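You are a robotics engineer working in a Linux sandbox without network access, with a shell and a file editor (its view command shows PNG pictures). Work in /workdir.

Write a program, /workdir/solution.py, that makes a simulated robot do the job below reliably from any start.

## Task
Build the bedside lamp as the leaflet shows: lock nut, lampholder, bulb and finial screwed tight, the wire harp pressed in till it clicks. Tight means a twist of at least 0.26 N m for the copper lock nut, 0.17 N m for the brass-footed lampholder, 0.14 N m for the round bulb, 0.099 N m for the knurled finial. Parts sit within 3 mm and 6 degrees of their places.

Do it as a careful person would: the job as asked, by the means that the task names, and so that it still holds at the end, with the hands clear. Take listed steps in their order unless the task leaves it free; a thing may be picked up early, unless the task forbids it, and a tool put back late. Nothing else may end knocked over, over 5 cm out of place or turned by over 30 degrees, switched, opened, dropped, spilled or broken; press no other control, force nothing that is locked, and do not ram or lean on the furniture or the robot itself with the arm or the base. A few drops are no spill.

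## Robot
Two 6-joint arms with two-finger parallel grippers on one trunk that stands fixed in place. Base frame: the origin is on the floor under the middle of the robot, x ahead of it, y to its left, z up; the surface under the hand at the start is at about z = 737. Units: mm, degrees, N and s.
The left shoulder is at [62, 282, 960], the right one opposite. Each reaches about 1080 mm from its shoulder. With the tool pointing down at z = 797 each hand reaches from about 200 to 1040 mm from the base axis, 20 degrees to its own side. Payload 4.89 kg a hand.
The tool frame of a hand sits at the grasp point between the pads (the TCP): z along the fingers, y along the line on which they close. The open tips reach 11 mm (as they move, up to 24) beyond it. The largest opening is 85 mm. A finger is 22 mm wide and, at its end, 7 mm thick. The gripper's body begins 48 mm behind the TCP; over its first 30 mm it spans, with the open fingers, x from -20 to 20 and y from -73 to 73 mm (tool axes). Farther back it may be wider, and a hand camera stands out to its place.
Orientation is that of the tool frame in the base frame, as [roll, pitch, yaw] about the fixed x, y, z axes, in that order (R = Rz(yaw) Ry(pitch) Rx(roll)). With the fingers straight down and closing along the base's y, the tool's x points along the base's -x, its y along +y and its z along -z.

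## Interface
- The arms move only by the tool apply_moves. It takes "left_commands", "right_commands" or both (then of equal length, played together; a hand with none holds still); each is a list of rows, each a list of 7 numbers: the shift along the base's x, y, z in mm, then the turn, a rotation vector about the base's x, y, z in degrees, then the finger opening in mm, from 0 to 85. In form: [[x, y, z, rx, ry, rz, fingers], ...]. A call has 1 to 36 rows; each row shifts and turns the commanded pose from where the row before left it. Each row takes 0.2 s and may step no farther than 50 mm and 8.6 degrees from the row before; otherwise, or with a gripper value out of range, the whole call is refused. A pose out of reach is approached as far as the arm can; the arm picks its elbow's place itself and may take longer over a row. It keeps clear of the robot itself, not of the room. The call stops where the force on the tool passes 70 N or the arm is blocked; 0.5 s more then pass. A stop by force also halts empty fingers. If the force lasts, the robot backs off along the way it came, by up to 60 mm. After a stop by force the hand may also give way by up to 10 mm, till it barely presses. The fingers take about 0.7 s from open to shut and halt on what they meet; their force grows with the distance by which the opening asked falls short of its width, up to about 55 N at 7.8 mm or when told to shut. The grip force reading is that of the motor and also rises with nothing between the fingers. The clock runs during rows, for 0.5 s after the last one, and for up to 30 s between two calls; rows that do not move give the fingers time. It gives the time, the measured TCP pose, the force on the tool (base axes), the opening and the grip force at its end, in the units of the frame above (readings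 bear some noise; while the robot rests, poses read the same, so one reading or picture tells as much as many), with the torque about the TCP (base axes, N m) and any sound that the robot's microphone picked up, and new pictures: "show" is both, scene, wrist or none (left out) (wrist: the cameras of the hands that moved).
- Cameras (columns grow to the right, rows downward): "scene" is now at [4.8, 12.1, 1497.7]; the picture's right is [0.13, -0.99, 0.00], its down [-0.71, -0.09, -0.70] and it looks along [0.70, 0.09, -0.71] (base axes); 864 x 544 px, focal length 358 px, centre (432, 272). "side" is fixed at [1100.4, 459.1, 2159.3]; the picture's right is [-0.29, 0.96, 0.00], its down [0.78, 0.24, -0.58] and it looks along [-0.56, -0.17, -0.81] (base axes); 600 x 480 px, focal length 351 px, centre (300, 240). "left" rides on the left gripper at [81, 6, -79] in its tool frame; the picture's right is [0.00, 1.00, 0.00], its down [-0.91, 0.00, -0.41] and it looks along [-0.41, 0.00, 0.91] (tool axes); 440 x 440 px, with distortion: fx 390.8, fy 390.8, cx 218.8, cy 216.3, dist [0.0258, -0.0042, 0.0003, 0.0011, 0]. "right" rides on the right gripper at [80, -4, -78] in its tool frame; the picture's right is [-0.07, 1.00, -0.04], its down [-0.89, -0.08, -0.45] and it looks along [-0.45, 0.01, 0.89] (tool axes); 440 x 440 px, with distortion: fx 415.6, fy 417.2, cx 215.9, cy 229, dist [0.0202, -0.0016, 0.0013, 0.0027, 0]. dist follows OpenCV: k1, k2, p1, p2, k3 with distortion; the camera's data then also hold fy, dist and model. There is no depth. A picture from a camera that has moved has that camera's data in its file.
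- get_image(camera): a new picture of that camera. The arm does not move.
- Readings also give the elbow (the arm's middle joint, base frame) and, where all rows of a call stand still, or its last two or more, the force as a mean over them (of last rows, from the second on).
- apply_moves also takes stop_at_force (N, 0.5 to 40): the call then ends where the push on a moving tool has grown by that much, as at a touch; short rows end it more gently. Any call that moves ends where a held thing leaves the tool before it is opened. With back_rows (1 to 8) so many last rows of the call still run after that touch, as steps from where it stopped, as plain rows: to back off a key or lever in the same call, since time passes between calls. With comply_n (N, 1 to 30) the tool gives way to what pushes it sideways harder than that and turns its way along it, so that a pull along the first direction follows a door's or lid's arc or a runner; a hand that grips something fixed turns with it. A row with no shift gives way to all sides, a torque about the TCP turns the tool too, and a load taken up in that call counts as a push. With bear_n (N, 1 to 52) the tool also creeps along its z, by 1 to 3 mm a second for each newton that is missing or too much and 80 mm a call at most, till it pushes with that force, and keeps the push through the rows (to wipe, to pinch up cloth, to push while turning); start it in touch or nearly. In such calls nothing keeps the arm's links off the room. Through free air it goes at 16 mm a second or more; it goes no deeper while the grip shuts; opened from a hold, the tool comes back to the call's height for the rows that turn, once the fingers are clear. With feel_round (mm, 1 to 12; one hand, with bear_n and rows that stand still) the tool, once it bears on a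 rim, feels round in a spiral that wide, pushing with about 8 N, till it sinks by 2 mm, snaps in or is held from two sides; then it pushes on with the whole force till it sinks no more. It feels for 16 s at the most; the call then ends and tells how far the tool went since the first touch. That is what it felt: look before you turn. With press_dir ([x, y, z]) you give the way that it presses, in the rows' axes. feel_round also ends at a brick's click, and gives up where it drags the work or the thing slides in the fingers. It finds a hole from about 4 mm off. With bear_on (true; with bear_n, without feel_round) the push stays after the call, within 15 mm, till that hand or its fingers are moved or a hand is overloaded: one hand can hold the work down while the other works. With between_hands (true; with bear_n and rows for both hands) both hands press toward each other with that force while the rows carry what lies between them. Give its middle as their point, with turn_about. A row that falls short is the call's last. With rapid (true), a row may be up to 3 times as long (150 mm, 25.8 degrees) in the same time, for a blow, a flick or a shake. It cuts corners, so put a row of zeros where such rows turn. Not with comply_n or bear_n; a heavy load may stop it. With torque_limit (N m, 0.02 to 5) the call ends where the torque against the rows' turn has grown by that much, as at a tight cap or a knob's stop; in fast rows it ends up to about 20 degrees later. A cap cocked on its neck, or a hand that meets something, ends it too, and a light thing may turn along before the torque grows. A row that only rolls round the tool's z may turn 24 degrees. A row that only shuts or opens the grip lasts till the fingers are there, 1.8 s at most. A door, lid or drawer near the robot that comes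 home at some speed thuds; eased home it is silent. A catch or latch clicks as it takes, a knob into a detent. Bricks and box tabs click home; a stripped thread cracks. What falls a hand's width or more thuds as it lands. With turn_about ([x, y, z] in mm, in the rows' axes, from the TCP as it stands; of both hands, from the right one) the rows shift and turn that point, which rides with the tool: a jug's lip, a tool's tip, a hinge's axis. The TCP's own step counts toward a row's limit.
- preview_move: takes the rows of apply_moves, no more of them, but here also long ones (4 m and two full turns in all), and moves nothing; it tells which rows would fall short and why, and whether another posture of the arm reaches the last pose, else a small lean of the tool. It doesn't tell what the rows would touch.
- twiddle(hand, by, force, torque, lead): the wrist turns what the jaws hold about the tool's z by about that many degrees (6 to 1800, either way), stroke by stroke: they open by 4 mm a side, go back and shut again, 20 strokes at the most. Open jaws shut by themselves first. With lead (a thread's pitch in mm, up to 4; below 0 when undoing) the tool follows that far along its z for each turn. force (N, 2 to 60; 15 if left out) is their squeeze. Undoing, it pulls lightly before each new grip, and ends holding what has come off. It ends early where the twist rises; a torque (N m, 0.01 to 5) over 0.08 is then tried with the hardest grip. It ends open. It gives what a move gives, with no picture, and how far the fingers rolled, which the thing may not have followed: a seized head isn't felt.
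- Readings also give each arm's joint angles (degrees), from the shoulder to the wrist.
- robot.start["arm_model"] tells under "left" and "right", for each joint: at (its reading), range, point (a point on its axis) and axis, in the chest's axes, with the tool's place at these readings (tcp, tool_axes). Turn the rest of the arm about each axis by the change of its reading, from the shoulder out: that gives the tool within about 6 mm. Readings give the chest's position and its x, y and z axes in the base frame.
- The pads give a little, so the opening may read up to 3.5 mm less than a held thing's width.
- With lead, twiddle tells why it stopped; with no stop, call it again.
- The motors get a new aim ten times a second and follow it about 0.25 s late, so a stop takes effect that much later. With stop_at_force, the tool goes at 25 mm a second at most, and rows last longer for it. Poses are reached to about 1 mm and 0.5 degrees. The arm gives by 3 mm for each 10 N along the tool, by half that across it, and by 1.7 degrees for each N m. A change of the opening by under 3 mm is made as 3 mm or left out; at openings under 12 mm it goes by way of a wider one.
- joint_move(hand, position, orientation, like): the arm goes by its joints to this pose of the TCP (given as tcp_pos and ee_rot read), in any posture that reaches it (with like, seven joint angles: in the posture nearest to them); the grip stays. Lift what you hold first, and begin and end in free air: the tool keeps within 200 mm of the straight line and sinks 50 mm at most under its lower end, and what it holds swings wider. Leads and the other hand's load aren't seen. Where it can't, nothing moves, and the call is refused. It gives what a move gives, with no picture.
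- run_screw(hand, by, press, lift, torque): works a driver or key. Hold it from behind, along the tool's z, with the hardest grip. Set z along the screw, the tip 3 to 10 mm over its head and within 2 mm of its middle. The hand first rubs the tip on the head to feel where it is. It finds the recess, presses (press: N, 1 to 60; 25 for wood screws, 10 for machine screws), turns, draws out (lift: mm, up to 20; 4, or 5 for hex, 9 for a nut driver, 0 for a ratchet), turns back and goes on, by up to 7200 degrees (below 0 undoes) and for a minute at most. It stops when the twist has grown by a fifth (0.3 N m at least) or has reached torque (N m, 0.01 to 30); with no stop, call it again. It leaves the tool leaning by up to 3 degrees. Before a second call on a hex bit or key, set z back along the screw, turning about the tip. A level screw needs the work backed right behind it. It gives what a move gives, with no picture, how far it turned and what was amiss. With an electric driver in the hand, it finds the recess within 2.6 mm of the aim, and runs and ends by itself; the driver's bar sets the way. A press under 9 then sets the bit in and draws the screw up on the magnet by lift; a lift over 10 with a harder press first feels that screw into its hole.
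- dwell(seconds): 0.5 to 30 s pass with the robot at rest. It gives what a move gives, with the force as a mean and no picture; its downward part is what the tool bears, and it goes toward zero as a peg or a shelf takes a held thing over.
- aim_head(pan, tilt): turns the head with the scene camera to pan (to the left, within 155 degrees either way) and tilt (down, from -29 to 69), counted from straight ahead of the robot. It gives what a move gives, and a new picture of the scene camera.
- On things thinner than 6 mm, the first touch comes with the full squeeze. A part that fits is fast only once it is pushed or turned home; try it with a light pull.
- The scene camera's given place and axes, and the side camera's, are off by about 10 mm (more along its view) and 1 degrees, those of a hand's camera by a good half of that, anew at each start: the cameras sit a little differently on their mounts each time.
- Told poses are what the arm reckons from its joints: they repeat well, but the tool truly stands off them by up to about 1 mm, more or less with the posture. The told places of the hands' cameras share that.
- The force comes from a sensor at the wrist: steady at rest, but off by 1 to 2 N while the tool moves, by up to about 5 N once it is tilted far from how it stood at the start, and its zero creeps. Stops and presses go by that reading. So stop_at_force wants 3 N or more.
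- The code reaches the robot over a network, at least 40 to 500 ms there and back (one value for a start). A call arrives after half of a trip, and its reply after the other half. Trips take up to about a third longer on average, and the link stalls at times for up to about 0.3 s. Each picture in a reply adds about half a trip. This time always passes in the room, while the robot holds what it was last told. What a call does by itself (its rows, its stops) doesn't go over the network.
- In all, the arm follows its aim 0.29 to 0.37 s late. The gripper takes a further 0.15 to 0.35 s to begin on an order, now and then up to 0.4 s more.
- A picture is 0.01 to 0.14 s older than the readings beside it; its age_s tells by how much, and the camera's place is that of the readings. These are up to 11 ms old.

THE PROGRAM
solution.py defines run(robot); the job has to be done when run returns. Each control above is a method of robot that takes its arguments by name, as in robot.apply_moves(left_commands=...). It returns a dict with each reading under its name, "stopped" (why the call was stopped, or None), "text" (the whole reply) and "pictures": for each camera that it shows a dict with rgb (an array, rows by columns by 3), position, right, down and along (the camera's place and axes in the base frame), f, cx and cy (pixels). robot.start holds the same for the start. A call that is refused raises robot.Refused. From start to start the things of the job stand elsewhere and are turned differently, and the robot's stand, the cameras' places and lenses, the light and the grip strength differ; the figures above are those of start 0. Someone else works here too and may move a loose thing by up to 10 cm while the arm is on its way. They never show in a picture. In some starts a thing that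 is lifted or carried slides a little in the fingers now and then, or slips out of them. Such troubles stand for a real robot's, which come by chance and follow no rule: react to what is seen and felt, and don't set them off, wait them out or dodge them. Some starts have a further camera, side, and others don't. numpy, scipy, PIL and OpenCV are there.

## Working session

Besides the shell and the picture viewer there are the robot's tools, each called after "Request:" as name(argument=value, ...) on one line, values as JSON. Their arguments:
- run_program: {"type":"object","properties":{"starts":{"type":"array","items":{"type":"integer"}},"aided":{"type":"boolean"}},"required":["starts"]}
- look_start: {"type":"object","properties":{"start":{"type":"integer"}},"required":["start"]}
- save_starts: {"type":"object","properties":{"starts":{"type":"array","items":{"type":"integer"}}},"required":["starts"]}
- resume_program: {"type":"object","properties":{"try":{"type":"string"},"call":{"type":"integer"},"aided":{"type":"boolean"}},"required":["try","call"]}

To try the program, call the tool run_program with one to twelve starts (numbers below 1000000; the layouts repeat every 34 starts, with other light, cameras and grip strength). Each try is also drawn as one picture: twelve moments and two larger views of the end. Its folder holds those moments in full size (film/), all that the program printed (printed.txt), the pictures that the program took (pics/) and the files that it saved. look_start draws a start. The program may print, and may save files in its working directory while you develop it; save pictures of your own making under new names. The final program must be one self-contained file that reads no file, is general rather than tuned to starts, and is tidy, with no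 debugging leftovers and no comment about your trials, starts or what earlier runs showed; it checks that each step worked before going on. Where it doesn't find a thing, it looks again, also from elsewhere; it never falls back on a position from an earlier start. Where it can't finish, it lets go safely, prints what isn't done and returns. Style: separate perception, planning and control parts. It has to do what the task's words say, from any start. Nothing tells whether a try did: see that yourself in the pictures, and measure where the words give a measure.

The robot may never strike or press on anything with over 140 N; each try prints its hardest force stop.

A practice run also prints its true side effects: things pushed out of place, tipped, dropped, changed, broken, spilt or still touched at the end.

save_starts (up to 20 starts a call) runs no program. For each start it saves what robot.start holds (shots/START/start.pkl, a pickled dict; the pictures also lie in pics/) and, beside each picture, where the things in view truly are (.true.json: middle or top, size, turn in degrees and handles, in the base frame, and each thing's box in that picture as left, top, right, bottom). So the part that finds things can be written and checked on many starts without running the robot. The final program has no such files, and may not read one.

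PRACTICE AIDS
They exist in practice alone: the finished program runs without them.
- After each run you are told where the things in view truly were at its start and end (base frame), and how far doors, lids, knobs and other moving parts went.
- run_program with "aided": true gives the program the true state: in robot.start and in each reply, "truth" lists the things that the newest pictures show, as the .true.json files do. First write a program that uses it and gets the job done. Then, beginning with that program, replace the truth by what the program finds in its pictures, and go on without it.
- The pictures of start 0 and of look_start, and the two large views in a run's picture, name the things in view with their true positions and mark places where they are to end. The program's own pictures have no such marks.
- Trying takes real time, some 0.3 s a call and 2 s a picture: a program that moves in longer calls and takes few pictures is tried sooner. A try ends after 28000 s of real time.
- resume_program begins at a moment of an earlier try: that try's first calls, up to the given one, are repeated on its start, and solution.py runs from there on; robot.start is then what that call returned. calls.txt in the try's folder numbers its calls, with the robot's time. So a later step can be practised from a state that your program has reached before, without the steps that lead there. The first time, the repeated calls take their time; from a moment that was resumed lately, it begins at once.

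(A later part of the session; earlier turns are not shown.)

```bash
cd /workdir && cat src/40_control.py
```

```text
# ======================================================================================
# Control
# ======================================================================================

TOUCH = 4  # the push at which a careful move stops
START_TURN = 100  # by how much a part is turned on to its thread before it is let go
SPIRAL = [np.zeros(3)] + [heading(yaw) * radius for radius, count in ((1.6, 6), (3.2, 10))
                          for yaw in np.arange(count) * 360 / count]


class Snag(Exception):
    """Something did not go as planned; the job looks again and retries."""


class Bump(Snag):
    """An arm ran into something unforeseen."""


class Arm:
    """One arm with its gripper and its camera."""

    MOST_ROWS = 36

    def __init__(self, robot, readings, hand):
        self.robot, self.readings, self.hand = robot, readings, hand
        self.camera = Camera()
        self.aim = self.pose  # the pose asked for; the tool stands off it by what it presses with
        self.fingers = WIDE_OPEN  # the opening asked for
        self.grasp = None  # how it holds what it carries

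    def _read(self, name):
        return np.array(self.readings[f'{self.hand}_{name}'], float)

    @property
    def pose(self):
        return Pose(self._read('tcp_pos'), Rotation.from_euler('xyz', self._read('ee_rot'), degrees=True).as_matrix())

    @property
    def opening(self):
        return float(np.clip(self._read('grip_width'), 0, WIDE_OPEN))

    @property
    def force(self):
        return self._read('contact_force')

    @property
    def twist(self):
        return self._read('wrist_torque')[2]

    @property
    def load(self):
        """What it carries, in the base frame."""
        return self.grasp and self.grasp.held.at(self.pose @ self.grasp.held.pose)

    def heard(self, sound):
        return any(sound in line for line in self.readings['text'].splitlines() if 'heard' in line)

    def look(self):
        picture = self.robot.get_image(camera=self.hand)['pictures'][self.hand]
        return View(picture, self.camera, self.pose, self.opening, self.load)

    def play(self, path, **limits):
        """Steps through the poses, a row each; tells whether one of the limits stopped it."""
        for chunk in itertools.batched(path, self.MOST_ROWS):
            rows = []
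            for pose in chunk:
                step = np.round(np.r_[pose.p - self.aim.p, turn_vector(pose.R @ self.aim.R.T), self.fingers], 1)
                self.aim = Pose(self.aim.p + step[:3], turn(step[3:6]) @ self.aim.R)
                rows.append(step.tolist())
            try:
                self.readings.update(self.robot.apply_moves(**{f'{self.hand}_commands': rows}, **limits))
                reason = self.readings['stopped'] or ('out of reach' in self.readings['text'] and 'out of reach')
            except self.robot.Refused as refusal:
                reason = f'a move was refused ({refusal})'
            if reason:
                self.aim = self.pose
                if 'asked' in reason and limits:
                    return True
                raise (Bump if 'its limit' in reason or 'blocked' in reason else Snag)(reason)
        return False

    def rest(self):
        """Stands still for a moment; returns the mean force."""
        self.play([self.aim] * 3)
        return self.force

    def set_fingers(self, opening):
        self.fingers = float(np.clip(opening, 0, WIDE_OPEN))
        self.play([self.aim])

    @property
    def empty(self):
        return self.opening < self.fingers + 1.4

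    def holds(self, width):
        return not self.empty and abs(self.opening - width) < 2.5 + 0.06 * width

    def follow(self, legs, pace=1.0):
        """Runs along the legs through free air, easing into and out of each."""
        path = []
        for leg in legs:
            count = int(np.ceil(leg.steps((25 if leg.plumb else 42) * pace, 8 * pace)))
            speeds = np.r_[0.3, 0.7, np.ones(max(count - 2, 0)), 0.7, 0.3, 0]
            path += [leg.at(share) for share in np.cumsum(speeds) / speeds.sum()]
        self.play(path)
        if length(self.pose.p - self.aim.p) > 8:
            self.aim = self.pose
            raise Snag('the arm fell short of a pose')
        self.settle(path[-1])

    def settle(self, goal):
        """Makes a short move through free air, and corrects it if the tool ends off the goal."""
        for _ in range(2):
            leg = Leg(self.aim, goal)
            if leg.steps(0.2, 0.2) > 1:
                self.play([*map(leg.at, np.linspace(0, 1, int(leg.steps(6, 4)) + 2)[1:]), goal])
            if Leg(self.pose, goal).steps(1.1, 1.0) < 1:
                break
            self.aim = self.pose

    def shift(self, way):
        """Moves the aim, whether or not the tool is free to follow."""
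        self.play([self.aim.shifted(way * share) for share in (*np.linspace(0, 1, int(length(way) / 4) + 2)[1:], 1, 1)])

    def feel(self, goal, slowly=4, force=TOUCH):
        """Moves straight to the goal, the last stretch slowly; tells whether it touched something first."""
        leg = Leg(self.aim, goal)
        distance = max(length(goal.p - leg.start.p), 0.1)
        marks = np.r_[np.arange(0, distance - slowly, 4.5), np.arange(max(distance - slowly, 0), distance, 1), distance]
        return self.play([*map(leg.at, marks[1:] / distance), goal], stop_at_force=force)

    def give(self, force):
        """The shift of the aim that adds this force to what the tool exerts, by the arm's springiness."""
        axis = self.pose.axis
        return 0.17 * (force + axis * (axis @ force))

    def ease(self, free):
        """Yields to what the hand holds till the force is back at its free value."""
        for _ in range(5):
            if length(self.force - free) < 1.8:
                break
            self.shift(1.1 * self.give(self.force - free))

    def roll(self, angle, rate, pitch=0.0, aside=0.0, **limits):
        """Turns clockwise, seen from above, by at most `rate` a row, sinking by the pitch for each turn.

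        The axis is the tool's own, or lies so far aside along the pads.
        """
        start = self.aim
        return self.play([start.turned(turn(-Z * done), start(X * aside)).shifted(-Z * pitch * done / 360)
                          for done in np.linspace(0, angle, int(abs(angle) / rate) + 2)[1:]], **limits)

    @property
    def wound(self):
        return wound(self.hand, self.pose)

    def close_on(self, grasp):
        """Comes down on a part from where it hovers and grips it."""
        self.settle(Pose(np.r_[grasp.tool.p[:2], self.aim.p[2]], grasp.tool.R))
        if self.feel(grasp.tool):
            short = self.pose.p[2] - grasp.tool.p[2]
            self.shift(Z * 2)
            if short > 2.5:
                raise Snag(f'the hand met something above the {grasp.thing.kind.name}')
        else:
            self.settle(grasp.tool)
        self.set_fingers(grasp.width - grasp.thing.kind.squeeze)
        if not grasp.nudges and not self.holds(grasp.width):
            self.set_fingers(grasp.opening)
            raise Snag(f'the fingers did not close on the {grasp.thing.kind.name}')
        self.grasp = grasp

    def let_go(self):
        grasp, self.grasp = self.grasp, None
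        self.set_fingers(grasp.opening)


def enter(arm, mouth, depth):
    """Feeds the held part in by this depth from the pose at which it meets its counterpart, feeling round if it must."""
    for offset in SPIRAL:
        tool = arm.grasp.tool_for(mouth.shifted(offset))
        arm.settle(tool.shifted(Z * 3))
        if not arm.feel(tool.shifted(-Z * depth), slowly=depth + 3) or arm.pose.p[2] < tool.p[2] - 0.7 * depth:
            return
        if arm.pose.p[2] > tool.p[2] + 2.5:
            mouth = mouth.shifted(Z * 1.5)
        arm.shift(Z * 3)
    raise Snag(f'the {arm.grasp.held.kind.name} does not go in')


def lower(arm, height):
    """Lowers the held part along what it is on till it rests at this height, yielding where it binds."""
    free = arm.rest()
    for attempt in range(8):
        arm.feel(arm.aim.shifted(Z * (height - 2.5 - arm.load.pose.p[2])), slowly=7)
        if arm.load.pose.p[2] < height + 2 + min(attempt, 2):
            break
        arm.shift(-Z)
        binding = level(arm.force - free)
        arm.shift(Z + arm.give(binding) + 0.4 * unit(binding))


def press_till_click(arm, height, most=58):
    """Presses the held part straight down toward this height, ever harder; tells whether it clicked."""
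    free, clicked = arm.rest(), False
    for _ in range(25):
        resistance = arm.force - free
        if clicked or resistance[2] > most or arm.load.pose.p[2] < height - 4:
            break
        arm.shift(arm.give(-Z * 5 + 0.6 * level(resistance) * (resistance[2] > 3)))
        clicked = arm.heard('snap') or arm.heard('click')
    arm.shift(arm.give(arm.force - free))
    return clicked


def start_thread(arm, mouth, thread):
    """Sets the held part on its thread and turns it under a light push, till a light pull shows that it holds."""
    for offset in SPIRAL[:7]:
        tool = arm.grasp.tool_for(mouth.shifted(offset))
        arm.settle(tool.shifted(Z * 4))
        free = arm.rest()
        if not arm.feel(tool.shifted(-Z * 8), slowly=12):
            break
        arm.shift(Z * (arm.give(arm.force - free)[2] - 1))
        arm.roll(START_TURN, 8, thread.pitch, aside=level(arm.load.pose.p - arm.pose.p) @ arm.pose.R[:, 0])
        arm.ease(free)
        arm.shift(Z * 2.2)
        if (free - arm.force)[2] > 2.2:
            return arm.ease(free)
        arm.shift(Z * 2)
        arm.roll(-START_TURN, 8)
    raise Snag(f'the thread does not take the {arm.grasp.held.kind.name}')


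def centre_by_touch(arm, grasp):
    """Closes on a part of the lamp from two sides in turn, and each time yields till the lamp stands free."""
    for angle in (90, 0):
        arm.set_fingers(grasp.width + 7)
        arm.roll(angle - ROLL_LIMIT - arm.wound, 23)
        free = arm.rest()
        arm.set_fingers(grasp.width - 4)
        arm.rest()
        arm.ease(free)


def tighten(arm, grasp, thread):
    """Turns a seated part on in small steps till it is well tight; returns the twist that two steps in a row reached.

    The hand leans on the lamp meanwhile, so that the foot stays put. No torque limit is used here,
    as the wrist turns back a little after such a stop.
    """
    arm.set_fingers(grasp.width + 7)
    arm.roll(min(0, ROLL_LIMIT - 110 - arm.wound), 23)
    arm.rest()
    free, twists, reached = arm.twist, [0], 0
    arm.set_fingers(grasp.width - (6 if grasp.thing.kind.rolls else WIDE_OPEN))
    arm.shift(-Z * thread.lean)
    while reached < 1.4 * thread.tight + 0.12 and len(twists) * thread.nudge < (100 if reached > 0.06 else 30):
        arm.roll(thread.nudge, 4)
        twists.append(arm.twist - free)
        reached = max(reached, min(twists[-2:]))
    arm.shift(Z * thread.lean)
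    return reached


def screw_down(arm, grasp, thread, expected):
    """Screws a part down stroke by stroke, slowly from two thirds of the expected turn on; returns the final twist."""
    centre_by_touch(arm, grasp)
    turned = 0
    for _ in range(int(expected / (2 * ROLL_LIMIT)) + 7):
        arm.set_fingers(grasp.width + 7)
        arm.roll(-ROLL_LIMIT - arm.wound, 23)
        arm.set_fingers(grasp.width - 4)
        if not arm.holds(grasp.width):
            raise Snag(f'the {grasp.thing.kind.name} is not between the fingers')
        pitch = thread.pitch * (turned < expected)
        quick = np.clip(0.67 * expected - turned, 0, 2 * ROLL_LIMIT)
        seated = any(arm.roll(angle, rate, pitch, torque_limit=0.08)
                     for angle, rate in ((quick, 23), (2 * ROLL_LIMIT - quick, 8)) if angle > 1)
        turned += arm.wound + ROLL_LIMIT
        twist = tighten(arm, grasp, thread) if seated else 0
        if twist > 1.3 * thread.tight:
            return twist
    raise Snag(f'the {grasp.thing.kind.name} does not get tight')
```

```bash
cd /workdir && sed -n 1,330p src/50_job.py
```

```text
# ======================================================================================
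# The job
# ======================================================================================

ATTEMPTS = 9  # at each step
BUMPS = 1  # how often an arm may run into something before the job is given up
SEARCH_ORDER = ('shade', 'harp', 'cup', 'barrel', 'ball', 'cone', 'nut', 'ring', 'bulb', 'lampholder', 'saddle',
                'sleeve', 'finial')  # the most telling first, so that they are not taken for others


class Job:
    def __init__(self, robot):
        readings = dict(robot.start)
        self.arms = {hand: Arm(robot, readings, hand) for hand in SIDES}
        self.scene = Scene()
        self.steps = list(STEPS)  # those still to do
        self.mounted = None  # the part of the present step, once it is on the lamp
        self.fast = False  # whether the lamp has been felt or heard to hold it
        self.at_lamp = False  # whether the lamp has been worked on since it was last checked
        self.last_seen = None  # where a part was when it went missing
        self.harp_home = None
        self.bumps = 0

    # ---- Moving about

    def travel(self, arm, goal, opening=None):
        """Takes the arm to a pose, after the other has made way unless it holds something."""
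        other = self.arms[other_hand(arm.hand)]
        if not other.grasp and length(other.pose.p - parking(other.hand).p) > 10:
            self.drive(other, parking(other.hand))
        self.drive(arm, goal, opening)

    def drive(self, arm, goal, opening=None):
        other = self.arms[other_hand(arm.hand)]
        legs = plan_route(Terrain(self.scene), arm.hand, arm.aim, goal, opening or arm.opening,
                          arm.grasp and arm.grasp.held, posture(other.hand, other.pose, slack=180).spheres)
        if not legs:
            raise Snag(f'the {arm.hand} hand has no free way')
        if opening and abs(opening - arm.fingers) > 2:
            if len(legs) > 1 and legs[0].plumb:
                arm.follow([legs.pop(0)])
            arm.set_fingers(opening)
        arm.follow(legs, 0.75 if arm.grasp else 1)
        if arm.grasp and not arm.holds(arm.grasp.width):
            raise Snag(f'the {arm.grasp.held.kind.name} has slipped')

    def rise(self, arm):
        """Lifts the hand straight up to where it can look at what is under it."""
        rise = max((up for up in range(15, HOVER + 1, 10) if posture(arm.hand, arm.pose.shifted(Z * up), 3)), default=10)
        arm.follow([Leg(arm.aim, arm.aim.shifted(Z * rise))], 0.5)

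    def look_from(self, hand, poses):
        views = []
        for pose in poses:
            self.travel(self.arms[hand], pose, WIDE_OPEN)
            views.append(self.arms[hand].look())
        return views

    def look_at(self, target, distance, tilts=(-15, 10, 35), count=2):
        return self.look_from(*plan_looks(self.scene, target, distance, tilts, count))

    def sweep(self):
        """Pictures of the whole kit."""
        top = max((thing.points[:, 2].max() for thing in self.scene.things(self.scene.leaflet)), default=0)
        height = max(self.scene.table + 310, top + 40)
        return [view for hand in ('right', 'left') for view in self.look_from(hand, survey_poses(hand, height))]

    # ---- Finding things

    def survey(self):
        """Calibrates the cameras and finds the table, the fixtures, the lamp's foot and the parts."""
        scene = self.scene = Scene()
        views = self.sweep()
        by_camera = {arm.camera: [view for view in views if view.camera is arm.camera] for arm in self.arms.values()}
        spots = np.vstack([calibrate(*pair) for pair in by_camera.items()])
        for pair in by_camera.items():
            balance(*pair)
        scene.leaflet = find_leaflet(spots, scene.table)
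        search = Search(views, scene.things())
        score, scene.lamp = search.find(KINDS['foot'], scene, (0,), Freedom((15, 15, 10), scale=0.04))
        if score < LIKELY:
            raise Snag("the lamp's foot is not to be seen")
        scene.table, scene.scale = scene.lamp.pose.p[2], scene.lamp.scale
        search.claim(scene.lamp)
        score, scene.block = search.find(KINDS['block'], scene, (0,))
        if score < LIKELY:
            raise Snag("the harp's block is not to be seen")
        search.claim(scene.block)
        doubtful = [scene.loose.index(thing) for thing in self.collect(search, fallen=False)]
        scene.refine(by_camera)
        scene.surroundings = Terrain.around(scene.bench)
        self.confirm([scene.loose[i] for i in doubtful])
        self.restock()

    def missing(self):
        """The kinds of the parts that are still needed and whose place is not known."""
        known = [*self.scene.loose, self.mounted, *(arm.load for arm in self.arms.values())]
        lacking = Counter(step.kind for step in self.steps) - Counter(thing.kind for thing in known if thing)
        return sorted(lacking.elements(), key=lambda kind: SEARCH_ORDER.index(kind.name))

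    def collect(self, search, fallen):
        """Adds the missing parts that the search finds to the scene, the sure ones first; returns the others."""
        scene, doubtful = self.scene, []
        for least in (SURE, LIKELY):
            for kind in self.missing():
                score, thing = harp_in(scene.block, search.sight) if kind.name == 'harp' else (0, None)
                if score < LIKELY:
                    score, thing = search.find(kind, scene, kind.rests + kind.fallen * fallen)
                if score > least:
                    scene.swap(None, thing)
                    if score > SURE:
                        search.claim(thing)
                    if score <= SURE or (kind.rolls and thing.lying):
                        doubtful.append(thing)
        return doubtful

    def confirm(self, doubtful):
        """Looks closely at doubtful finds, and keeps what bears the look."""
        scene = self.scene
        for thing in doubtful:
            search = Search(self.look_at(thing.middle, 170, count=3), scene.things(*doubtful))
            scene.swap(thing, None)
            score, found = search.find(thing.kind, scene, thing.kind.rests + thing.kind.fallen, hints=[thing])
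            borne_out = score > CONFIRMED and length(found.middle - thing.middle) < 25
            if borne_out or score > SURE + 0.1:
                scene.swap(None, found)
            if not borne_out:
                scene.mistaken.append(thing)

    def restock(self):
        """Finds the missing parts: round where one was last seen, then all over the table, then from closer by."""
        scene = self.scene
        rounds = [self.sweep] + [partial(self.look_at, spot, 240) for spot in search_spots(scene)]
        if self.last_seen is not None:
            rounds.insert(0, partial(self.look_at, np.r_[self.last_seen[:2], scene.table], 330, count=3))
        for take_views in rounds:
            if self.missing():
                search = Search(take_views(), scene.things())
                for _ in range(3):
                    doubtful = self.collect(search, fallen=True)
                    self.confirm(doubtful)
                    if not doubtful:
                        break
        self.last_seen, scene.mistaken = None, []
        if self.missing():
            raise Snag(f'the {self.missing()[0].name} is not to be seen')

    def recount(self):
        """Forgets the parts that are no longer seen where they were."""
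        scene, views = self.scene, self.sweep()
        for thing in scene.loose:
            scene.swap(thing, sight_resting(Sight(views, scene.things(thing)), thing))

    def check_lamp(self, step):
        """Finds the lamp again, and the present step's part if that is on it."""
        scene = self.scene
        for _ in range(2):
            views = self.look_at(scene.lamp.place(Z * (step.landing + step.kind.shape.height)), 240, (30, 10), 3)
            sight = Sight(views, scene.things(scene.lamp))
            backing, lamp = locate_lamp(sight, scene.lamp)
            if backing > BACKED:
                scene.lamp = lamp.kind.period and turn_to_saddle(sight, lamp) or lamp
                self.mounted, self.at_lamp = find_on_lamp(Sight(views, [scene.lamp]), scene, step, self.fast), False
                return
            score, lamp = Search(self.sweep(), scene.things(scene.lamp)).find(scene.lamp.kind, scene, (0,))
            scene.lamp = lamp if score > LIKELY else scene.lamp
        raise Snag('the lamp does not stand where it can be seen')

    def sight_saddle(self):
        """Measures the heading of the saddle, which turns a little while the parts above it are tightened."""
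        scene = self.scene
        sight = Sight(self.look_at(scene.lamp.place(Z * SADDLE_SEAT), 220, count=3), scene.things(scene.lamp))
        backing, lamp = locate_lamp(sight, scene.lamp)
        lamp = backing > BACKED and turn_to_saddle(sight, lamp)
        if not lamp:
            self.at_lamp = True
            raise Snag('the saddle is not to be seen')
        scene.lamp = lamp

    def inspect(self, step, arm, home=False):
        """Lifts the hand off the part on the lamp and makes sure that this sits where it should."""
        scene = self.scene
        self.rise(arm)
        self.mounted = find_on_lamp(Sight([arm.look()], [scene.lamp]), scene, step, self.fast)
        if not sits_right(scene, step, self.mounted, home):
            self.check_lamp(step)
        if not sits_right(scene, step, self.mounted, home):
            raise Snag(f'the {step.kind.name} does not sit in its place')

    # ---- Handling parts

    def take(self, grasp):
        """Hovers over a part, aims afresh by what it sees there, and grips it; returns the arm."""
        scene, arm, thing = self.scene, self.arms[grasp.hand], grasp.thing
        self.travel(arm, grasp.tool.shifted(Z * HOVER), grasp.opening)
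        seen = sight_resting(Sight([arm.look()], scene.things(thing)), thing)
        if thing is scene.lamp:
            self.at_lamp, scene.lamp = True, seen or thing
        else:
            scene.swap(thing, seen)
        self.last_seen = thing.middle
        grasp = seen and length(seen.handle - thing.handle) < 6 and regrasp(grasp, seen, scene.table)
        if not grasp or Leg(arm.pose, grasp.tool).steps(1e9, 12) > 1:
            raise Snag(f'the {thing.kind.name} is not where it was')
        scene.fumbled.append(grasp.tool)
        arm.close_on(grasp)
        scene.fumbled.pop()
        scene.swap(seen, None)
        if thing.kind.name == 'harp' and not self.harp_home and not seen.lying:
            self.harp_home = seen.pose
        return arm

    def sight_load(self, arm, views):
        backing, held = locate_held(views, arm.grasp.held)
        if backing > BACKED:
            arm.grasp = replace(arm.grasp, held=held)

    def leave(self, arm, expected):
        """Lets go of the part and looks whether it rests as expected."""
        scene = self.scene
        arm.let_go()
        self.last_seen = expected.middle
        self.rise(arm)
        scene.swap(None, sight_resting(Sight([arm.look()], scene.things()), expected))

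    def set_down(self, arm, goal):
        """Sets the part on the table, allowing for how it has moved in the fingers where the hand has room for that."""
        planned = arm.grasp.tool_for(goal)
        self.travel(arm, planned.shifted(Z * 30))
        self.sight_load(arm, [arm.look()])
        tool = arm.grasp.tool_for(goal)
        cramped = Terrain(self.scene).cost(arm.hand, tool.shifted(Z * 3), arm.grasp.width + FINGER_ROOM) == np.inf
        arm.settle((planned if cramped else tool).shifted(Z * 25))
        arm.feel(arm.aim.shifted(-Z * 29), slowly=9)
        self.leave(arm, comes_to_rest(arm.load, self.scene.table))

    def shift(self, move):
        """Moves a part to another spot, or turns it where it lies by closing the fingers on it."""
        arm = self.take(move.grasp)
        if move.goal:
            self.rise(arm)
            self.set_down(arm, move.goal)
        else:
            self.leave(arm, arm.load)

    def put_back(self, arm):
        """Frees a hand: what the lamp holds fast stays there, the harp goes into its block, the rest on a free spot."""
        scene, load = self.scene, arm.load
        arm.rest()
        if load.kind.name == 'foot' or arm.empty or (self.at_lamp and arm.feel(arm.aim.shifted(Z * 12), slowly=12)):
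            self.last_seen = load.middle
            arm.let_go()
        elif load.kind.name == 'harp' and self.harp_home:
            mouth = self.harp_home.shifted(Z * (BLOCK.height - HARP_IN_BLOCK[2]) * scene.scale)
            self.travel(arm, arm.grasp.tool_for(mouth).shifted(Z * 12))
            self.sight_load(arm, [arm.look()])
            enter(arm, mouth, 6)
            lower(arm, self.harp_home.p[2])
            self.leave(arm, arm.load)
        else:
            terrain = Terrain(scene)
            rest = comes_to_rest(arm.grasp.thing, scene.table)
            options = plan_set_down(terrain, free_spots(scene, terrain, arm.hand, load.reach), arm.grasp, rest.pose.R)
            self.set_down(arm, options[0][1] if options else arm.grasp.tool @ arm.grasp.held.pose)

    def make_room(self, thing):
        """Frees a part that no hand can get at: holds the harp aside, or moves a neighbour well away."""
        scene = self.scene
        near = neighbours(scene, thing)
        for other in near:
            moves = other.kind.name == 'harp' and plan_harp_aside(scene, other, thing)
            if moves:
                helper = self.take(moves[0].grasp)
                self.rise(helper)
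                self.travel(helper, helper.grasp.tool_for(moves[0].goal))
                self.shift(moves[1])
                return self.put_back(helper)
        for other in near:
            move = other.kind.name != 'harp' and plan_shifting(
                scene, plan_grasps(scene, other), lambda after, moved: moved not in neighbours(after, thing))
            if move:
                return self.shift(move)
        self.last_seen = thing.middle
        scene.swap(thing, None)
        raise Snag(f'no hand can get at the {thing.kind.name}')

    def clear_away(self, parts):
        """Moves one of the parts to a free spot, or makes room for that."""
        move = next(filter(None, (plan_shifting(self.scene, plan_grasps(self.scene, part)) for part in parts)), None)
        if move:
            self.shift(move)
        else:
            self.make_room(parts[0])

    # ---- Building

    def bring_lamp_near(self, clear_way):
        """Draws the lamp to where a hand can work on it from above; moves parts out of its way only if asked to."""
        scene = self.scene
        for _ in range(12):
            if reach_of(scene.lamp.pose.p)[0] < WORKING_REACH:
                break
            self.restock()
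            site, in_way = plan_site(scene)
            if site is None or (in_way and not clear_way):
                break
            scene.site = site
            if in_way:
                self.clear_away(in_way)
            else:
                self.slide_lamp(site)
        scene.site = None

    def slide_lamp(self, site):
        scene = self.scene
        grasp = plan_sliding(scene, site)
        if not grasp:
            raise Snag('no hand can move the lamp')
        arm = self.take(grasp)
        height = arm.pose.p[2]
        arm.shift(Z * 9)
        blocked = arm.feel(arm.aim.shifted(level(site - scene.lamp.pose.p)), force=3 * TOUCH)
        arm.shift(Z * (height - arm.aim.p[2]))
        scene.lamp = scene.lamp.at(Pose(np.r_[arm.load.handle[:2], scene.lamp.pose.p[2]], scene.lamp.pose.R))
        arm.let_go()
        self.rise(arm)
        if blocked:
            raise Snag('the lamp met something on its way')
```

```bash
cd /workdir && sed -n 331,700p src/50_job.py
```

```text
        self.at_lamp = False

    def fetch(self, step):
        """Gets the step's part into a hand so that it can go on the lamp; returns the arm."""
        scene = self.scene
        for _ in range(8):
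            self.restock()
            parts = [thing for thing in scene.loose if thing.kind is step.kind]
            moves = [move for move in (plan_part(scene, step, part) for part in parts) if move]
            move = min(moves, key=lambda option: (option.goal is not None, option.grasp.cost), default=None)
            if move and not move.goal and not move.grasp.nudges:
                arm = self.take(move.grasp)
                self.rise(arm)
                return arm
            if move:
                self.shift(move)
            elif reach_of(scene.lamp.pose.p)[0] > WORKING_REACH and plan_grasps(scene, parts[0]):
                self.bring_lamp_near(clear_way=True)
            else:
                self.make_room(parts[0])
        raise Snag(f'the {step.kind.name} cannot be brought into a good grip')

    def sight_lamp(self, arm, views):
        """Updates the lamp's place and the part's place in the hand from the same pictures."""
        scene = self.scene
        self.sight_load(arm, views[-2:] if len(views) < 3 else views[-1:])
        backing, lamp = locate_lamp(Sight(views), scene.lamp)
        if backing < BACKED:
            raise Snag('the lamp is not where it was')
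        scene.lamp = lamp

    def line_up(self, step, arm):
        """Holds the part over the lamp and measures both; returns the heading for the part, and the views."""
        scene = self.scene
        for _ in range(2):
            before, views = arm.grasp.held.pose, []
            cost, yaw = plan_seating(scene, Terrain(scene), step, arm.grasp)
            if cost == np.inf:
                break
            for pose in plan_sightings(scene, arm.grasp, scene.on_lamp(step.kind, step.entry, yaw)):
                self.travel(arm, pose)
                views.append(arm.look())
            self.at_lamp = True
            self.sight_lamp(arm, views)
            change = before.inverse @ arm.grasp.held.pose
            if length(change.p) < 6 and length(turn_vector(change.R)) < 5:
                return yaw, views
        raise Snag(f'the {step.kind.name} lies badly in the hand')

    def put_on(self, step, arm):
        """Brings the held part over the lamp, lines it up by sight, sets it on and lets go."""
        scene, kind = self.scene, step.kind
        yaw, views = self.line_up(step, arm)
        self.travel(arm, arm.grasp.tool_for(scene.on_lamp(kind, scene.lamp.shape.height + 25, yaw).pose))
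        if scene.lamp.shape.height > step.entry + 10:
            if arm.feel(arm.grasp.tool_for(scene.on_lamp(kind, step.entry + 9, yaw).pose), slowly=0):
                raise Snag(f'the {kind.name} met the lamp too early')
            self.sight_lamp(arm, views + [arm.look()])
        mouth = scene.on_lamp(kind, step.entry, yaw).pose
        if kind.perches:
            start_thread(arm, mouth, step.thread)
            self.fast = True
        else:
            enter(arm, mouth, 5)
            height = scene.on_lamp(kind, step.landing).pose.p[2]
            if kind.name != 'harp':
                lower(arm, height)
            elif press_till_click(arm, height):
                self.fast = True
            else:
                raise Snag('the harp did not click')
        arm.let_go()
        self.inspect(step, arm)

    def screw_home(self, step):
        """Centres a hand on the part that rests on its thread and screws it tight."""
        scene, thread = self.scene, step.thread
        grasp = plan_screwing(scene, self.mounted)
        arm = self.arms[grasp.hand]
        self.at_lamp = True
        self.travel(arm, grasp.tool.turned(turn(-Z * 110), grasp.tool.p).shifted(Z * 35), grasp.opening + 20)
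        views = [arm.look()]
        for _ in range(2):
            arm.roll(-120, 23)
            arm.rest()
            views.append(arm.look())
        part = centre_on_lamp(Sight(views), scene, self.mounted)
        grasp = plan_screwing(scene, part)
        arm.set_fingers(grasp.opening)
        arm.settle(Pose(grasp.tool.p + Z * 35, tool_axes(tool_yaw(arm.pose))))
        if arm.feel(Pose(grasp.tool.p, arm.pose.R)):
            raise Snag(f'the hand met something above the {step.kind.name}')
        arm.settle(Pose(grasp.tool.p, tool_axes(tool_yaw(arm.pose))))
        self.fast = False
        twist = screw_down(arm, grasp, thread, thread.travel / thread.pitch * 360 - START_TURN * step.kind.perches)
        self.fast = True
        arm.set_fingers(grasp.opening)
        self.inspect(step, arm, home=True)
        print(f'The {step.kind.name} is tight at {twist:.2f} N m.')

    def build(self, step):
        """Carries out one step of the leaflet, from wherever an earlier attempt left it."""
        scene = self.scene
        if self.mounted and not self.fast and not sits_right(scene, step, self.mounted):
            scene.swap(None, self.mounted)
            self.mounted = None
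        if not self.mounted:
            self.fast = False
            if not scene.lamp.kind.period:
                self.bring_lamp_near(clear_way=step.kind.name == 'saddle')
            for _ in range(4):
                self.restock()
                parts = shut_in(scene, step)
                if not parts:
                    break
                self.clear_away(parts)
            if step.kind.name == 'harp':
                self.sight_saddle()
            self.put_on(step, self.fetch(step))
        if step.thread:
            self.screw_home(step)
        scene.lamp = scene.lamp_with(step.kind, step.seat, self.mounted.pose.R)
        self.steps, self.mounted, self.fast, self.at_lamp = self.steps[1:], None, False, False

    def free_hands(self):
        for arm in sorted(self.arms.values(), key=lambda one: bool(one.grasp and one.load.kind.name == 'harp')):
            if arm.grasp:
                self.put_back(arm)
            elif arm.fingers < arm.opening - 1:
                arm.set_fingers(arm.opening + FINGER_ROOM)

    def succeeds(self, action):
        """Carries out an action; tells whether that worked, and says what was amiss if not."""
        try:
            action()
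            return True
        except Exception as trouble:
            print(f'{type(trouble).__name__}: {trouble}.')
            self.bumps += isinstance(trouble, Bump)
            return False

    def persist(self, action):
        """Tries an action till it works, putting things in order between the attempts; tells whether it did."""
        def attempt(count):
            self.free_hands()
            if count % 3 == 2:
                self.recount()
            if self.at_lamp:
                self.check_lamp(self.steps[0])
            action()

        return any(self.succeeds(partial(attempt, count)) for count in range(ATTEMPTS) if self.bumps <= BUMPS)

    def withdraw(self):
        """Lets go of everything and takes the hands clear."""
        for action in (self.free_hands, *(partial(self.drive, arm, parking(hand)) for hand, arm in self.arms.items())):
            any(self.succeeds(action) for _ in range(3))

    def run(self):
        going = self.persist(self.survey)
        while going and self.steps:
            going = self.persist(partial(self.build, self.steps[0]))
        self.withdraw()
        print('Not done: ' + ', '.join(step.kind.name for step in self.steps) + '.' if self.steps else 'The lamp is built.')


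def run(robot):
    Job(robot).run()
```

```bash
cd /workdir && sed -n 1,300p src/30_planning.py
```

```text
# ======================================================================================
# Planning
# ======================================================================================

FINGER_ROOM = 11  # by how much the fingers open beyond a part's width
HOVER = 45  # how far above a grasp the hand stops to look
WORKING_REACH = 765  # from a shoulder, within which a hand can point straight down over the whole lamp
ROLL_LIMIT = 165  # how far the wrist is rolled either way


def parking(hand):
    return Pose(shoulder(hand) + [420, 40 * SIDES[hand], 130], tool_axes(0))


def nearer_hand(point):
    return min(SIDES, key=lambda hand: length(point - shoulder(hand)))


def other_hand(hand):
    return next(name for name in SIDES if name != hand)


def reach_of(spots):
    """Distances of spots from the nearer and from the farther shoulder."""
    return np.sort([length(spots[..., :2] - shoulder(hand)[:2]) for hand in SIDES], axis=0)


def gap_between(spheres, others):
    return (cdist(spheres[:, :3], others[:, :3]) - spheres[:, 3:] - others[:, 3]).min()


class Terrain:
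    """A height map of the table. A hand that is clear of it can also come and go straight up."""

    CELL, ORIGIN, SIZE = 2.0, np.array([350.0, -650.0]), np.array([500, 750])
    MARGINS = (2, 4, 8, 14, 22, LINK_RADIUS + 6)  # the grades of clearance, and the one for the arm's links
    ROOMY = 3  # the grade wanted on the way

    def __init__(self, scene, *without):
        self.table, self.waiting_arm = scene.table, scene.waiting_arm
        heights = np.full(self.SIZE, -1e3, 'f') if scene.surroundings is None else scene.surroundings.copy()
        for thing in scene.things(*without):
            np.maximum.at(heights, self.cells(thing.points), thing.points[:, 2].astype('f'))
        maps = []
        for inner, margin in zip((0, *self.MARGINS), self.MARGINS):
            size = 2 * round((margin - inner) / self.CELL) + 1
            heights = cv2.dilate(heights, cv2.getStructuringElement(cv2.MORPH_ELLIPSE, (size, size)))
            maps.append(heights + margin - 1.5)
        self.maps = np.dstack(maps)

    @classmethod
    def around(cls, bench):
        """The heights that are kept free for the neighbours' things."""
        spots = np.indices(cls.SIZE).transpose(1, 2, 0) * cls.CELL + cls.ORIGIN
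        heights = neighbours_height(*((spots - bench.p[:2]) @ bench.R[:2, :2]).transpose(2, 0, 1))
        return np.where(heights > 0, heights + bench.p[2], -1e3).astype('f')

    def cells(self, points):
        return tuple(np.clip(((points[:, :2] - self.ORIGIN) / self.CELL).astype(int), 0, self.SIZE - 1).T)

    @cached_property
    def _distances(self):
        return cv2.distanceTransform((self.maps[..., 0] < 0).astype(np.uint8), cv2.DIST_L2, 5) * self.CELL

    def room(self, spots):
        """The distance from each spot to the nearest thing."""
        return self._distances[self.cells(spots)]

    def grade(self, points):
        """How many of the margins all these points keep."""
        return (self.maps[self.cells(points)] < points[:, 2:]).all(0).sum()

    def clearance(self, stance, opening):
        """The grade of an arm's clearance; 0 if it touches."""
        fingers, body = stance.tool(finger_points(round(opening))), stance.tool(HAND_POINTS)
        lowest = min(fingers[:, 2].min(), body[:, 2].min() - 2.5, stance.links[:, 2].min() - self.MARGINS[-1])
        if lowest < self.table or self.grade(stance.links) < len(self.MARGINS):
            return 0
        return max(min(self.grade(fingers), self.grade(body) - 1), 0)

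    def crowding(self, stance, outline):
        """How often the arm's links and these points of its hand come within the narrow margins."""
        points = stance.tool(outline)
        crowded = self.maps[self.cells(points)][:, :self.ROOMY] > points[:, 2:]
        return crowded.sum() + (points[:, 2] < self.table + 5).sum() + len(self.MARGINS) - self.grade(stance.links)

    def cost(self, hand, tool, opening, rise=HOVER + 10):
        """How awkward it is to work at this pose and to come to it from above; infinite if it can't be done."""
        stance = posture(hand, tool)
        above = stance and posture(hand, tool.shifted(Z * rise))
        grade = above and self.clearance(stance, opening)
        if not grade or (self.waiting_arm and gap_between(above.spheres, self.waiting_arm.spheres) < 50):
            return np.inf
        joints = np.array([stance.joints, above.joints])
        spare = np.minimum(joints - JOINT_RANGE[:, 0], JOINT_RANGE[:, 1] - joints).min(0)
        return (40, 18, 7, 2, 0)[grade - 1] + np.maximum(14 - spare, 0).sum() + 0.02 * abs(stance.joints[5])


def way_points(hand, start, goal, table):
    """Poses by which a way from the start to the goal may lead."""
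    poses = [parking(hand).shifted([90, -SIDES[hand] * inward, rise]) for inward, rise in ((50, 0), (220, 70))]
    for pose, other in ((start, goal), (goal, start)):
        poses += [pose.shifted(Z * rise) for rise in (20, 45, 80, 120, 160, 200, 250, 320, 390)
                  if pose.p[2] + rise < table + 500]
        inward = unit((shoulder(hand) * [1, 0.3, 1] - pose.p) * [1, 1, 0])
        poses += [Pose(np.r_[(pose.p + inward * back)[:2], table + height], axes)
                  for back, height in ((-60, 260), (25, 150), (70, 220), (70, 350), (140, 280), (200, 400))
                  for axes in (pose.R, tool_axes(tool_yaw(pose)))]
        poses.append(Pose(np.r_[(pose.p + other.p)[:2] / 2, max(pose.p[2], other.p[2])], pose.R))
    return [pose for pose in poses if posture(hand, pose)]


def plan_route(terrain, hand, start, goal, opening, load, other_arm, roomy=True):
    """The legs of a short way between two poses that keeps clear of everything, or None.

    The load is given in the tool's frame, the other arm as spheres. Where it can, the way also keeps
    above parts that may have been moved unseen.
    """
    cargo = load.points[::max(1, len(load.points) // 500)] if load else np.zeros((1, 3))
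    outline = np.vstack([cargo, finger_points(round(opening)), HAND_POINTS])

    def clear(stance):
        carried = stance.tool(cargo)
        grade = min(terrain.clearance(stance, opening), terrain.grade(carried) - 1)
        return grade >= terrain.ROOMY and carried[:, 2].min() > terrain.table + 70

    def squeezes_through(leg, stances):
        """Whether the leg is cramped only while it draws away from the start or nears the goal."""
        crowding = np.array([terrain.crowding(stance, outline) for stance in stances])
        widest = crowding.argmin()
        leaving, arriving = np.diff(crowding[:widest + 1]), np.diff(crowding[widest:])
        return (crowding[widest] == 0 and (leaving <= 0).all() and (arriving >= 0).all()
                and (crowding[-1] == 0 or Leg(leg.end, goal).plumb))

    def passable(leg):
        stances = []
        for share in np.linspace(0, 1, int(leg.steps(14, 6) * (1 if roomy else 2)) + 2):
            stance = posture(hand, leg.at(share), slack=3)
            if not stance or (stances and abs(stance.joints - stances[-1].joints).max() > 60):
                return False
            if gap_between(stance.spheres, other_arm) < (0 if leg.plumb else 15):
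                return False
            if roomy and not leg.plumb and not clear(stance):
                return False
            stances.append(stance)
        return roomy or leg.plumb or squeezes_through(leg, stances)

    def connect(a, b):
        direct = Leg(a, b)
        other_way_round = [] if direct.plumb else [Leg(a, b, direct.spin - np.copysign(360, direct.spin))]
        return next(filter(passable, [direct, *other_way_round]), None)

    def effort(i, j):
        return Leg(nodes[i], nodes[j]).steps(1, 0.2) + 0.2 * length(nodes[i].p - nodes[j].p)

    nodes = [start, goal, *way_points(hand, start, goal, terrain.table)]
    ways = {0: []}
    remaining = [effort(i, 1) for i in range(len(nodes))]
    queue = [(effort(0, j) + remaining[j], 0, j) for j in range(1, len(nodes))]
    heapq.heapify(queue)
    while queue and 1 not in ways:
        total, i, j = heapq.heappop(queue)
        leg = j not in ways and connect(nodes[i], nodes[j])
        if leg:
            ways[j] = ways[i] + [leg]
            for k in set(range(len(nodes))) - set(ways):
                heapq.heappush(queue, (total - remaining[j] + 60 + effort(j, k) + remaining[k], j, k))
    if roomy and 1 not in ways:
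        return plan_route(terrain, hand, start, goal, opening, load, other_arm, roomy=False)
    return ways.get(1)


@dataclass
class Grasp:
    """A way to take a part: where the tool closes, and how the part then lies in the tool's frame."""
    hand: str
    thing: Thing
    hold: Hold
    tool: Pose
    held: Thing
    skew: float = 0  # by how much the closing fingers turn the part
    cost: float = 0

    @property
    def width(self):
        return self.hold.width * self.thing.scale

    @property
    def opening(self):
        skew, off_middle = np.radians(self.skew), abs(self.held.place(self.hold.ends.mean(0))[0])
        askew = self.width / np.cos(skew) + 2 * (PAD_HALF + off_middle) * np.tan(skew)
        return min(askew + FINGER_ROOM, 3 * self.thing.reach + FINGER_ROOM, WIDE_OPEN)

    @property
    def lean(self):
        """The angle between the hand and the part's axis."""
        return angle_between(self.held.pose.axis, -Z)

    @property
    def nudges(self):
        """Whether it is only good for turning the part to a better heading."""
        return self.skew > 8

    def tool_for(self, pose):
        """The tool pose that brings the part to this pose."""
        return pose @ self.held.pose.inverse


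@dataclass
class Move:
    """A grasp, and where to set the part down if it can't go straight on the lamp."""
    grasp: Grasp
    goal: Pose = None


PAD_ACROSS, PAD_DEPTHS = np.arange(-10, 10.1, 1), np.arange(1, 20, 0.5)
PAD_SPOTS = np.array([(x, 0, -depth) for x in PAD_ACROSS for depth in PAD_DEPTHS])


def place_pads(thing, hold, axes, table):
    """The tool pose that lays most of the hold well inside the pads, and how firm that is (0 to 1).

    The pads stay off the table and off the rest of the part, and above its underside so that it can be set down.
    """
    centre, half = thing.place(hold.ends.mean(0)), hold.width * thing.scale / 2
    contact = PAD_SPOTS[:, None] + (thing.place(np.linspace(*hold.ends, 9)) - centre) @ axes
    firmness = np.sqrt(np.clip(np.minimum(PAD_HALF - abs(contact[..., 0]), -contact[..., 2]) / 6, 0, 1)).mean(1)
    outside = half + FINGER_ROOM / 2 + PAD_THICK
    corners = np.array([(x, y, 0) for x in (-PAD_HALF, PAD_HALF) for y in (-outside, outside)])
    corners = centre + (corners - PAD_SPOTS[:, None]) @ axes.T
    underside = -2.5 if thing.kind.perches and thing.lying else 1.3
    allowed = (corners[..., 2].min(1) > table + 1.3) & (((corners - thing.pose.p) @ thing.pose.axis).min(1) > underside)
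    x, y, z = ((thing.points[length(thing.points - centre) < outside + 25] - centre) @ axes).T
    swept = (abs(y) > half + 2) & (abs(y) < outside + 7)
    under_pad = abs(x[swept] + PAD_ACROSS[:, None]) < PAD_HALF + 1.5
    allowed &= (PAD_DEPTHS < np.where(under_pad, z[swept], 99).min(1, initial=99)[:, None] - 1.3).ravel()
    best = np.argmax((firmness - 0.003 * length(PAD_SPOTS)) * allowed)
    return Pose(centre - axes @ (PAD_SPOTS[best] + Z * fingertip(2 * half)), axes), firmness[best] * allowed[best]


def make_grasp(hand, thing, hold, axes, table, most_skew=90):
    """The grasp with the hand in these axes, or None if the pads get no good hold."""
    start, end = thing.place(hold.ends)
    squared = end - start - axes[:, 1] * (axes[:, 1] @ (end - start))
    skew = angle_between(end - start, squared) if length(squared) > 1 else 90
    sphere = thing.kind.rolls and thing.lying
    if skew > (60 if sphere else most_skew):
        return None
    settled = thing if sphere else thing.at(thing.pose.turned(swing(end - start, squared), (start + end) / 2))
    tool, firmness = place_pads(settled, hold, axes, table)
    held = thing.at(tool.inverse @ settled.pose)
    behind_fingers = held.place(Z * hold.ends[0, 2])[0] < -15
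    cost = hold.cost + 60 * (1 - firmness) + 50 * abs(axes[2, 1]) + 0.4 * skew + 30 * behind_fingers
    return Grasp(hand, thing, hold, tool, held, 0 if sphere else skew, cost) if firmness > 0.3 else None


def regrasp(grasp, thing, table):
    """The same grasp on the part as it has been seen since, or None."""
    if thing.pose.axis @ grasp.thing.pose.axis < 0:
        thing = thing.flipped()
    column = 2 if thing.lying else 0
    spin = bearing(thing.pose.R[:, column]) - bearing(grasp.thing.pose.R[:, column])
    return make_grasp(grasp.hand, thing, grasp.hold, turn(Z * spin) @ grasp.tool.R, table)


def lies_over(upper, lower):
    """Whether lifting the lower thing would lift or push the upper one."""
    if length(upper.middle - lower.middle) > upper.reach + lower.reach or upper.middle[2] < lower.middle[2]:
        return False
    a, b = upper.points[::len(upper.points) // 600 + 1], lower.points[::len(lower.points) // 2000 + 1]
    return ((cdist(a[:, :2], b[:, :2]) < 1.5) & (a[:, 2:] > b[:, 2] + 3)).any(1).mean() > 0.04


def plan_grasps(scene, thing, hands=tuple(SIDES), cramped=False):
    """The best grasp for each hand and each way the part can lie in it, the best first.

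    Only for a part that is hemmed in are hands tried that close askew.
    """
    if any(lies_over(other, thing) for other in scene.loose if other is not thing):
        return []
    terrain, best = Terrain(scene, thing), {}
    askew = cramped and thing.lying
    yaws = bearing(thing.pose.R[:, 2 if thing.lying else 0]) + np.arange(0, 360, 7.5 if cramped else 15)
    for yaw, tilt, side in itertools.product(yaws, range(-60, 56, 5), (0, -10, 10, -20, 20) if askew else (0,)):
        axes = turn(heading(yaw) * side) @ tool_axes(yaw, tilt)
        reaching = [hand for hand in hands if posture(hand, Pose(thing.handle - 20 * axes[:, 2], axes), slack=15)]
        for hold in thing.kind.holds if reaching else ():
            grasp = make_grasp(None, thing, hold, axes, scene.table, 46 if askew and not side else 8)
            for hand in reaching if grasp else ():
                lie = np.round(grasp.held.pose.R[:, 0 if thing.kind.period else 2:] * 12)
                key = (hand, hold, grasp.nudges, *lie.ravel())
                cost = grasp.cost + terrain.cost(hand, grasp.tool, grasp.opening)
                cost += 60 * sum(Leg(tool, grasp.tool).steps(15, 25) < 1 for tool in scene.fumbled)
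                if cost < (best[key].cost if key in best else np.inf):
                    best[key] = replace(grasp, hand=hand, cost=cost)
    grasps = sorted(best.values(), key=lambda grasp: grasp.cost)
    if not grasps and not cramped:
        return plan_grasps(scene, thing, hands, cramped=True)
```

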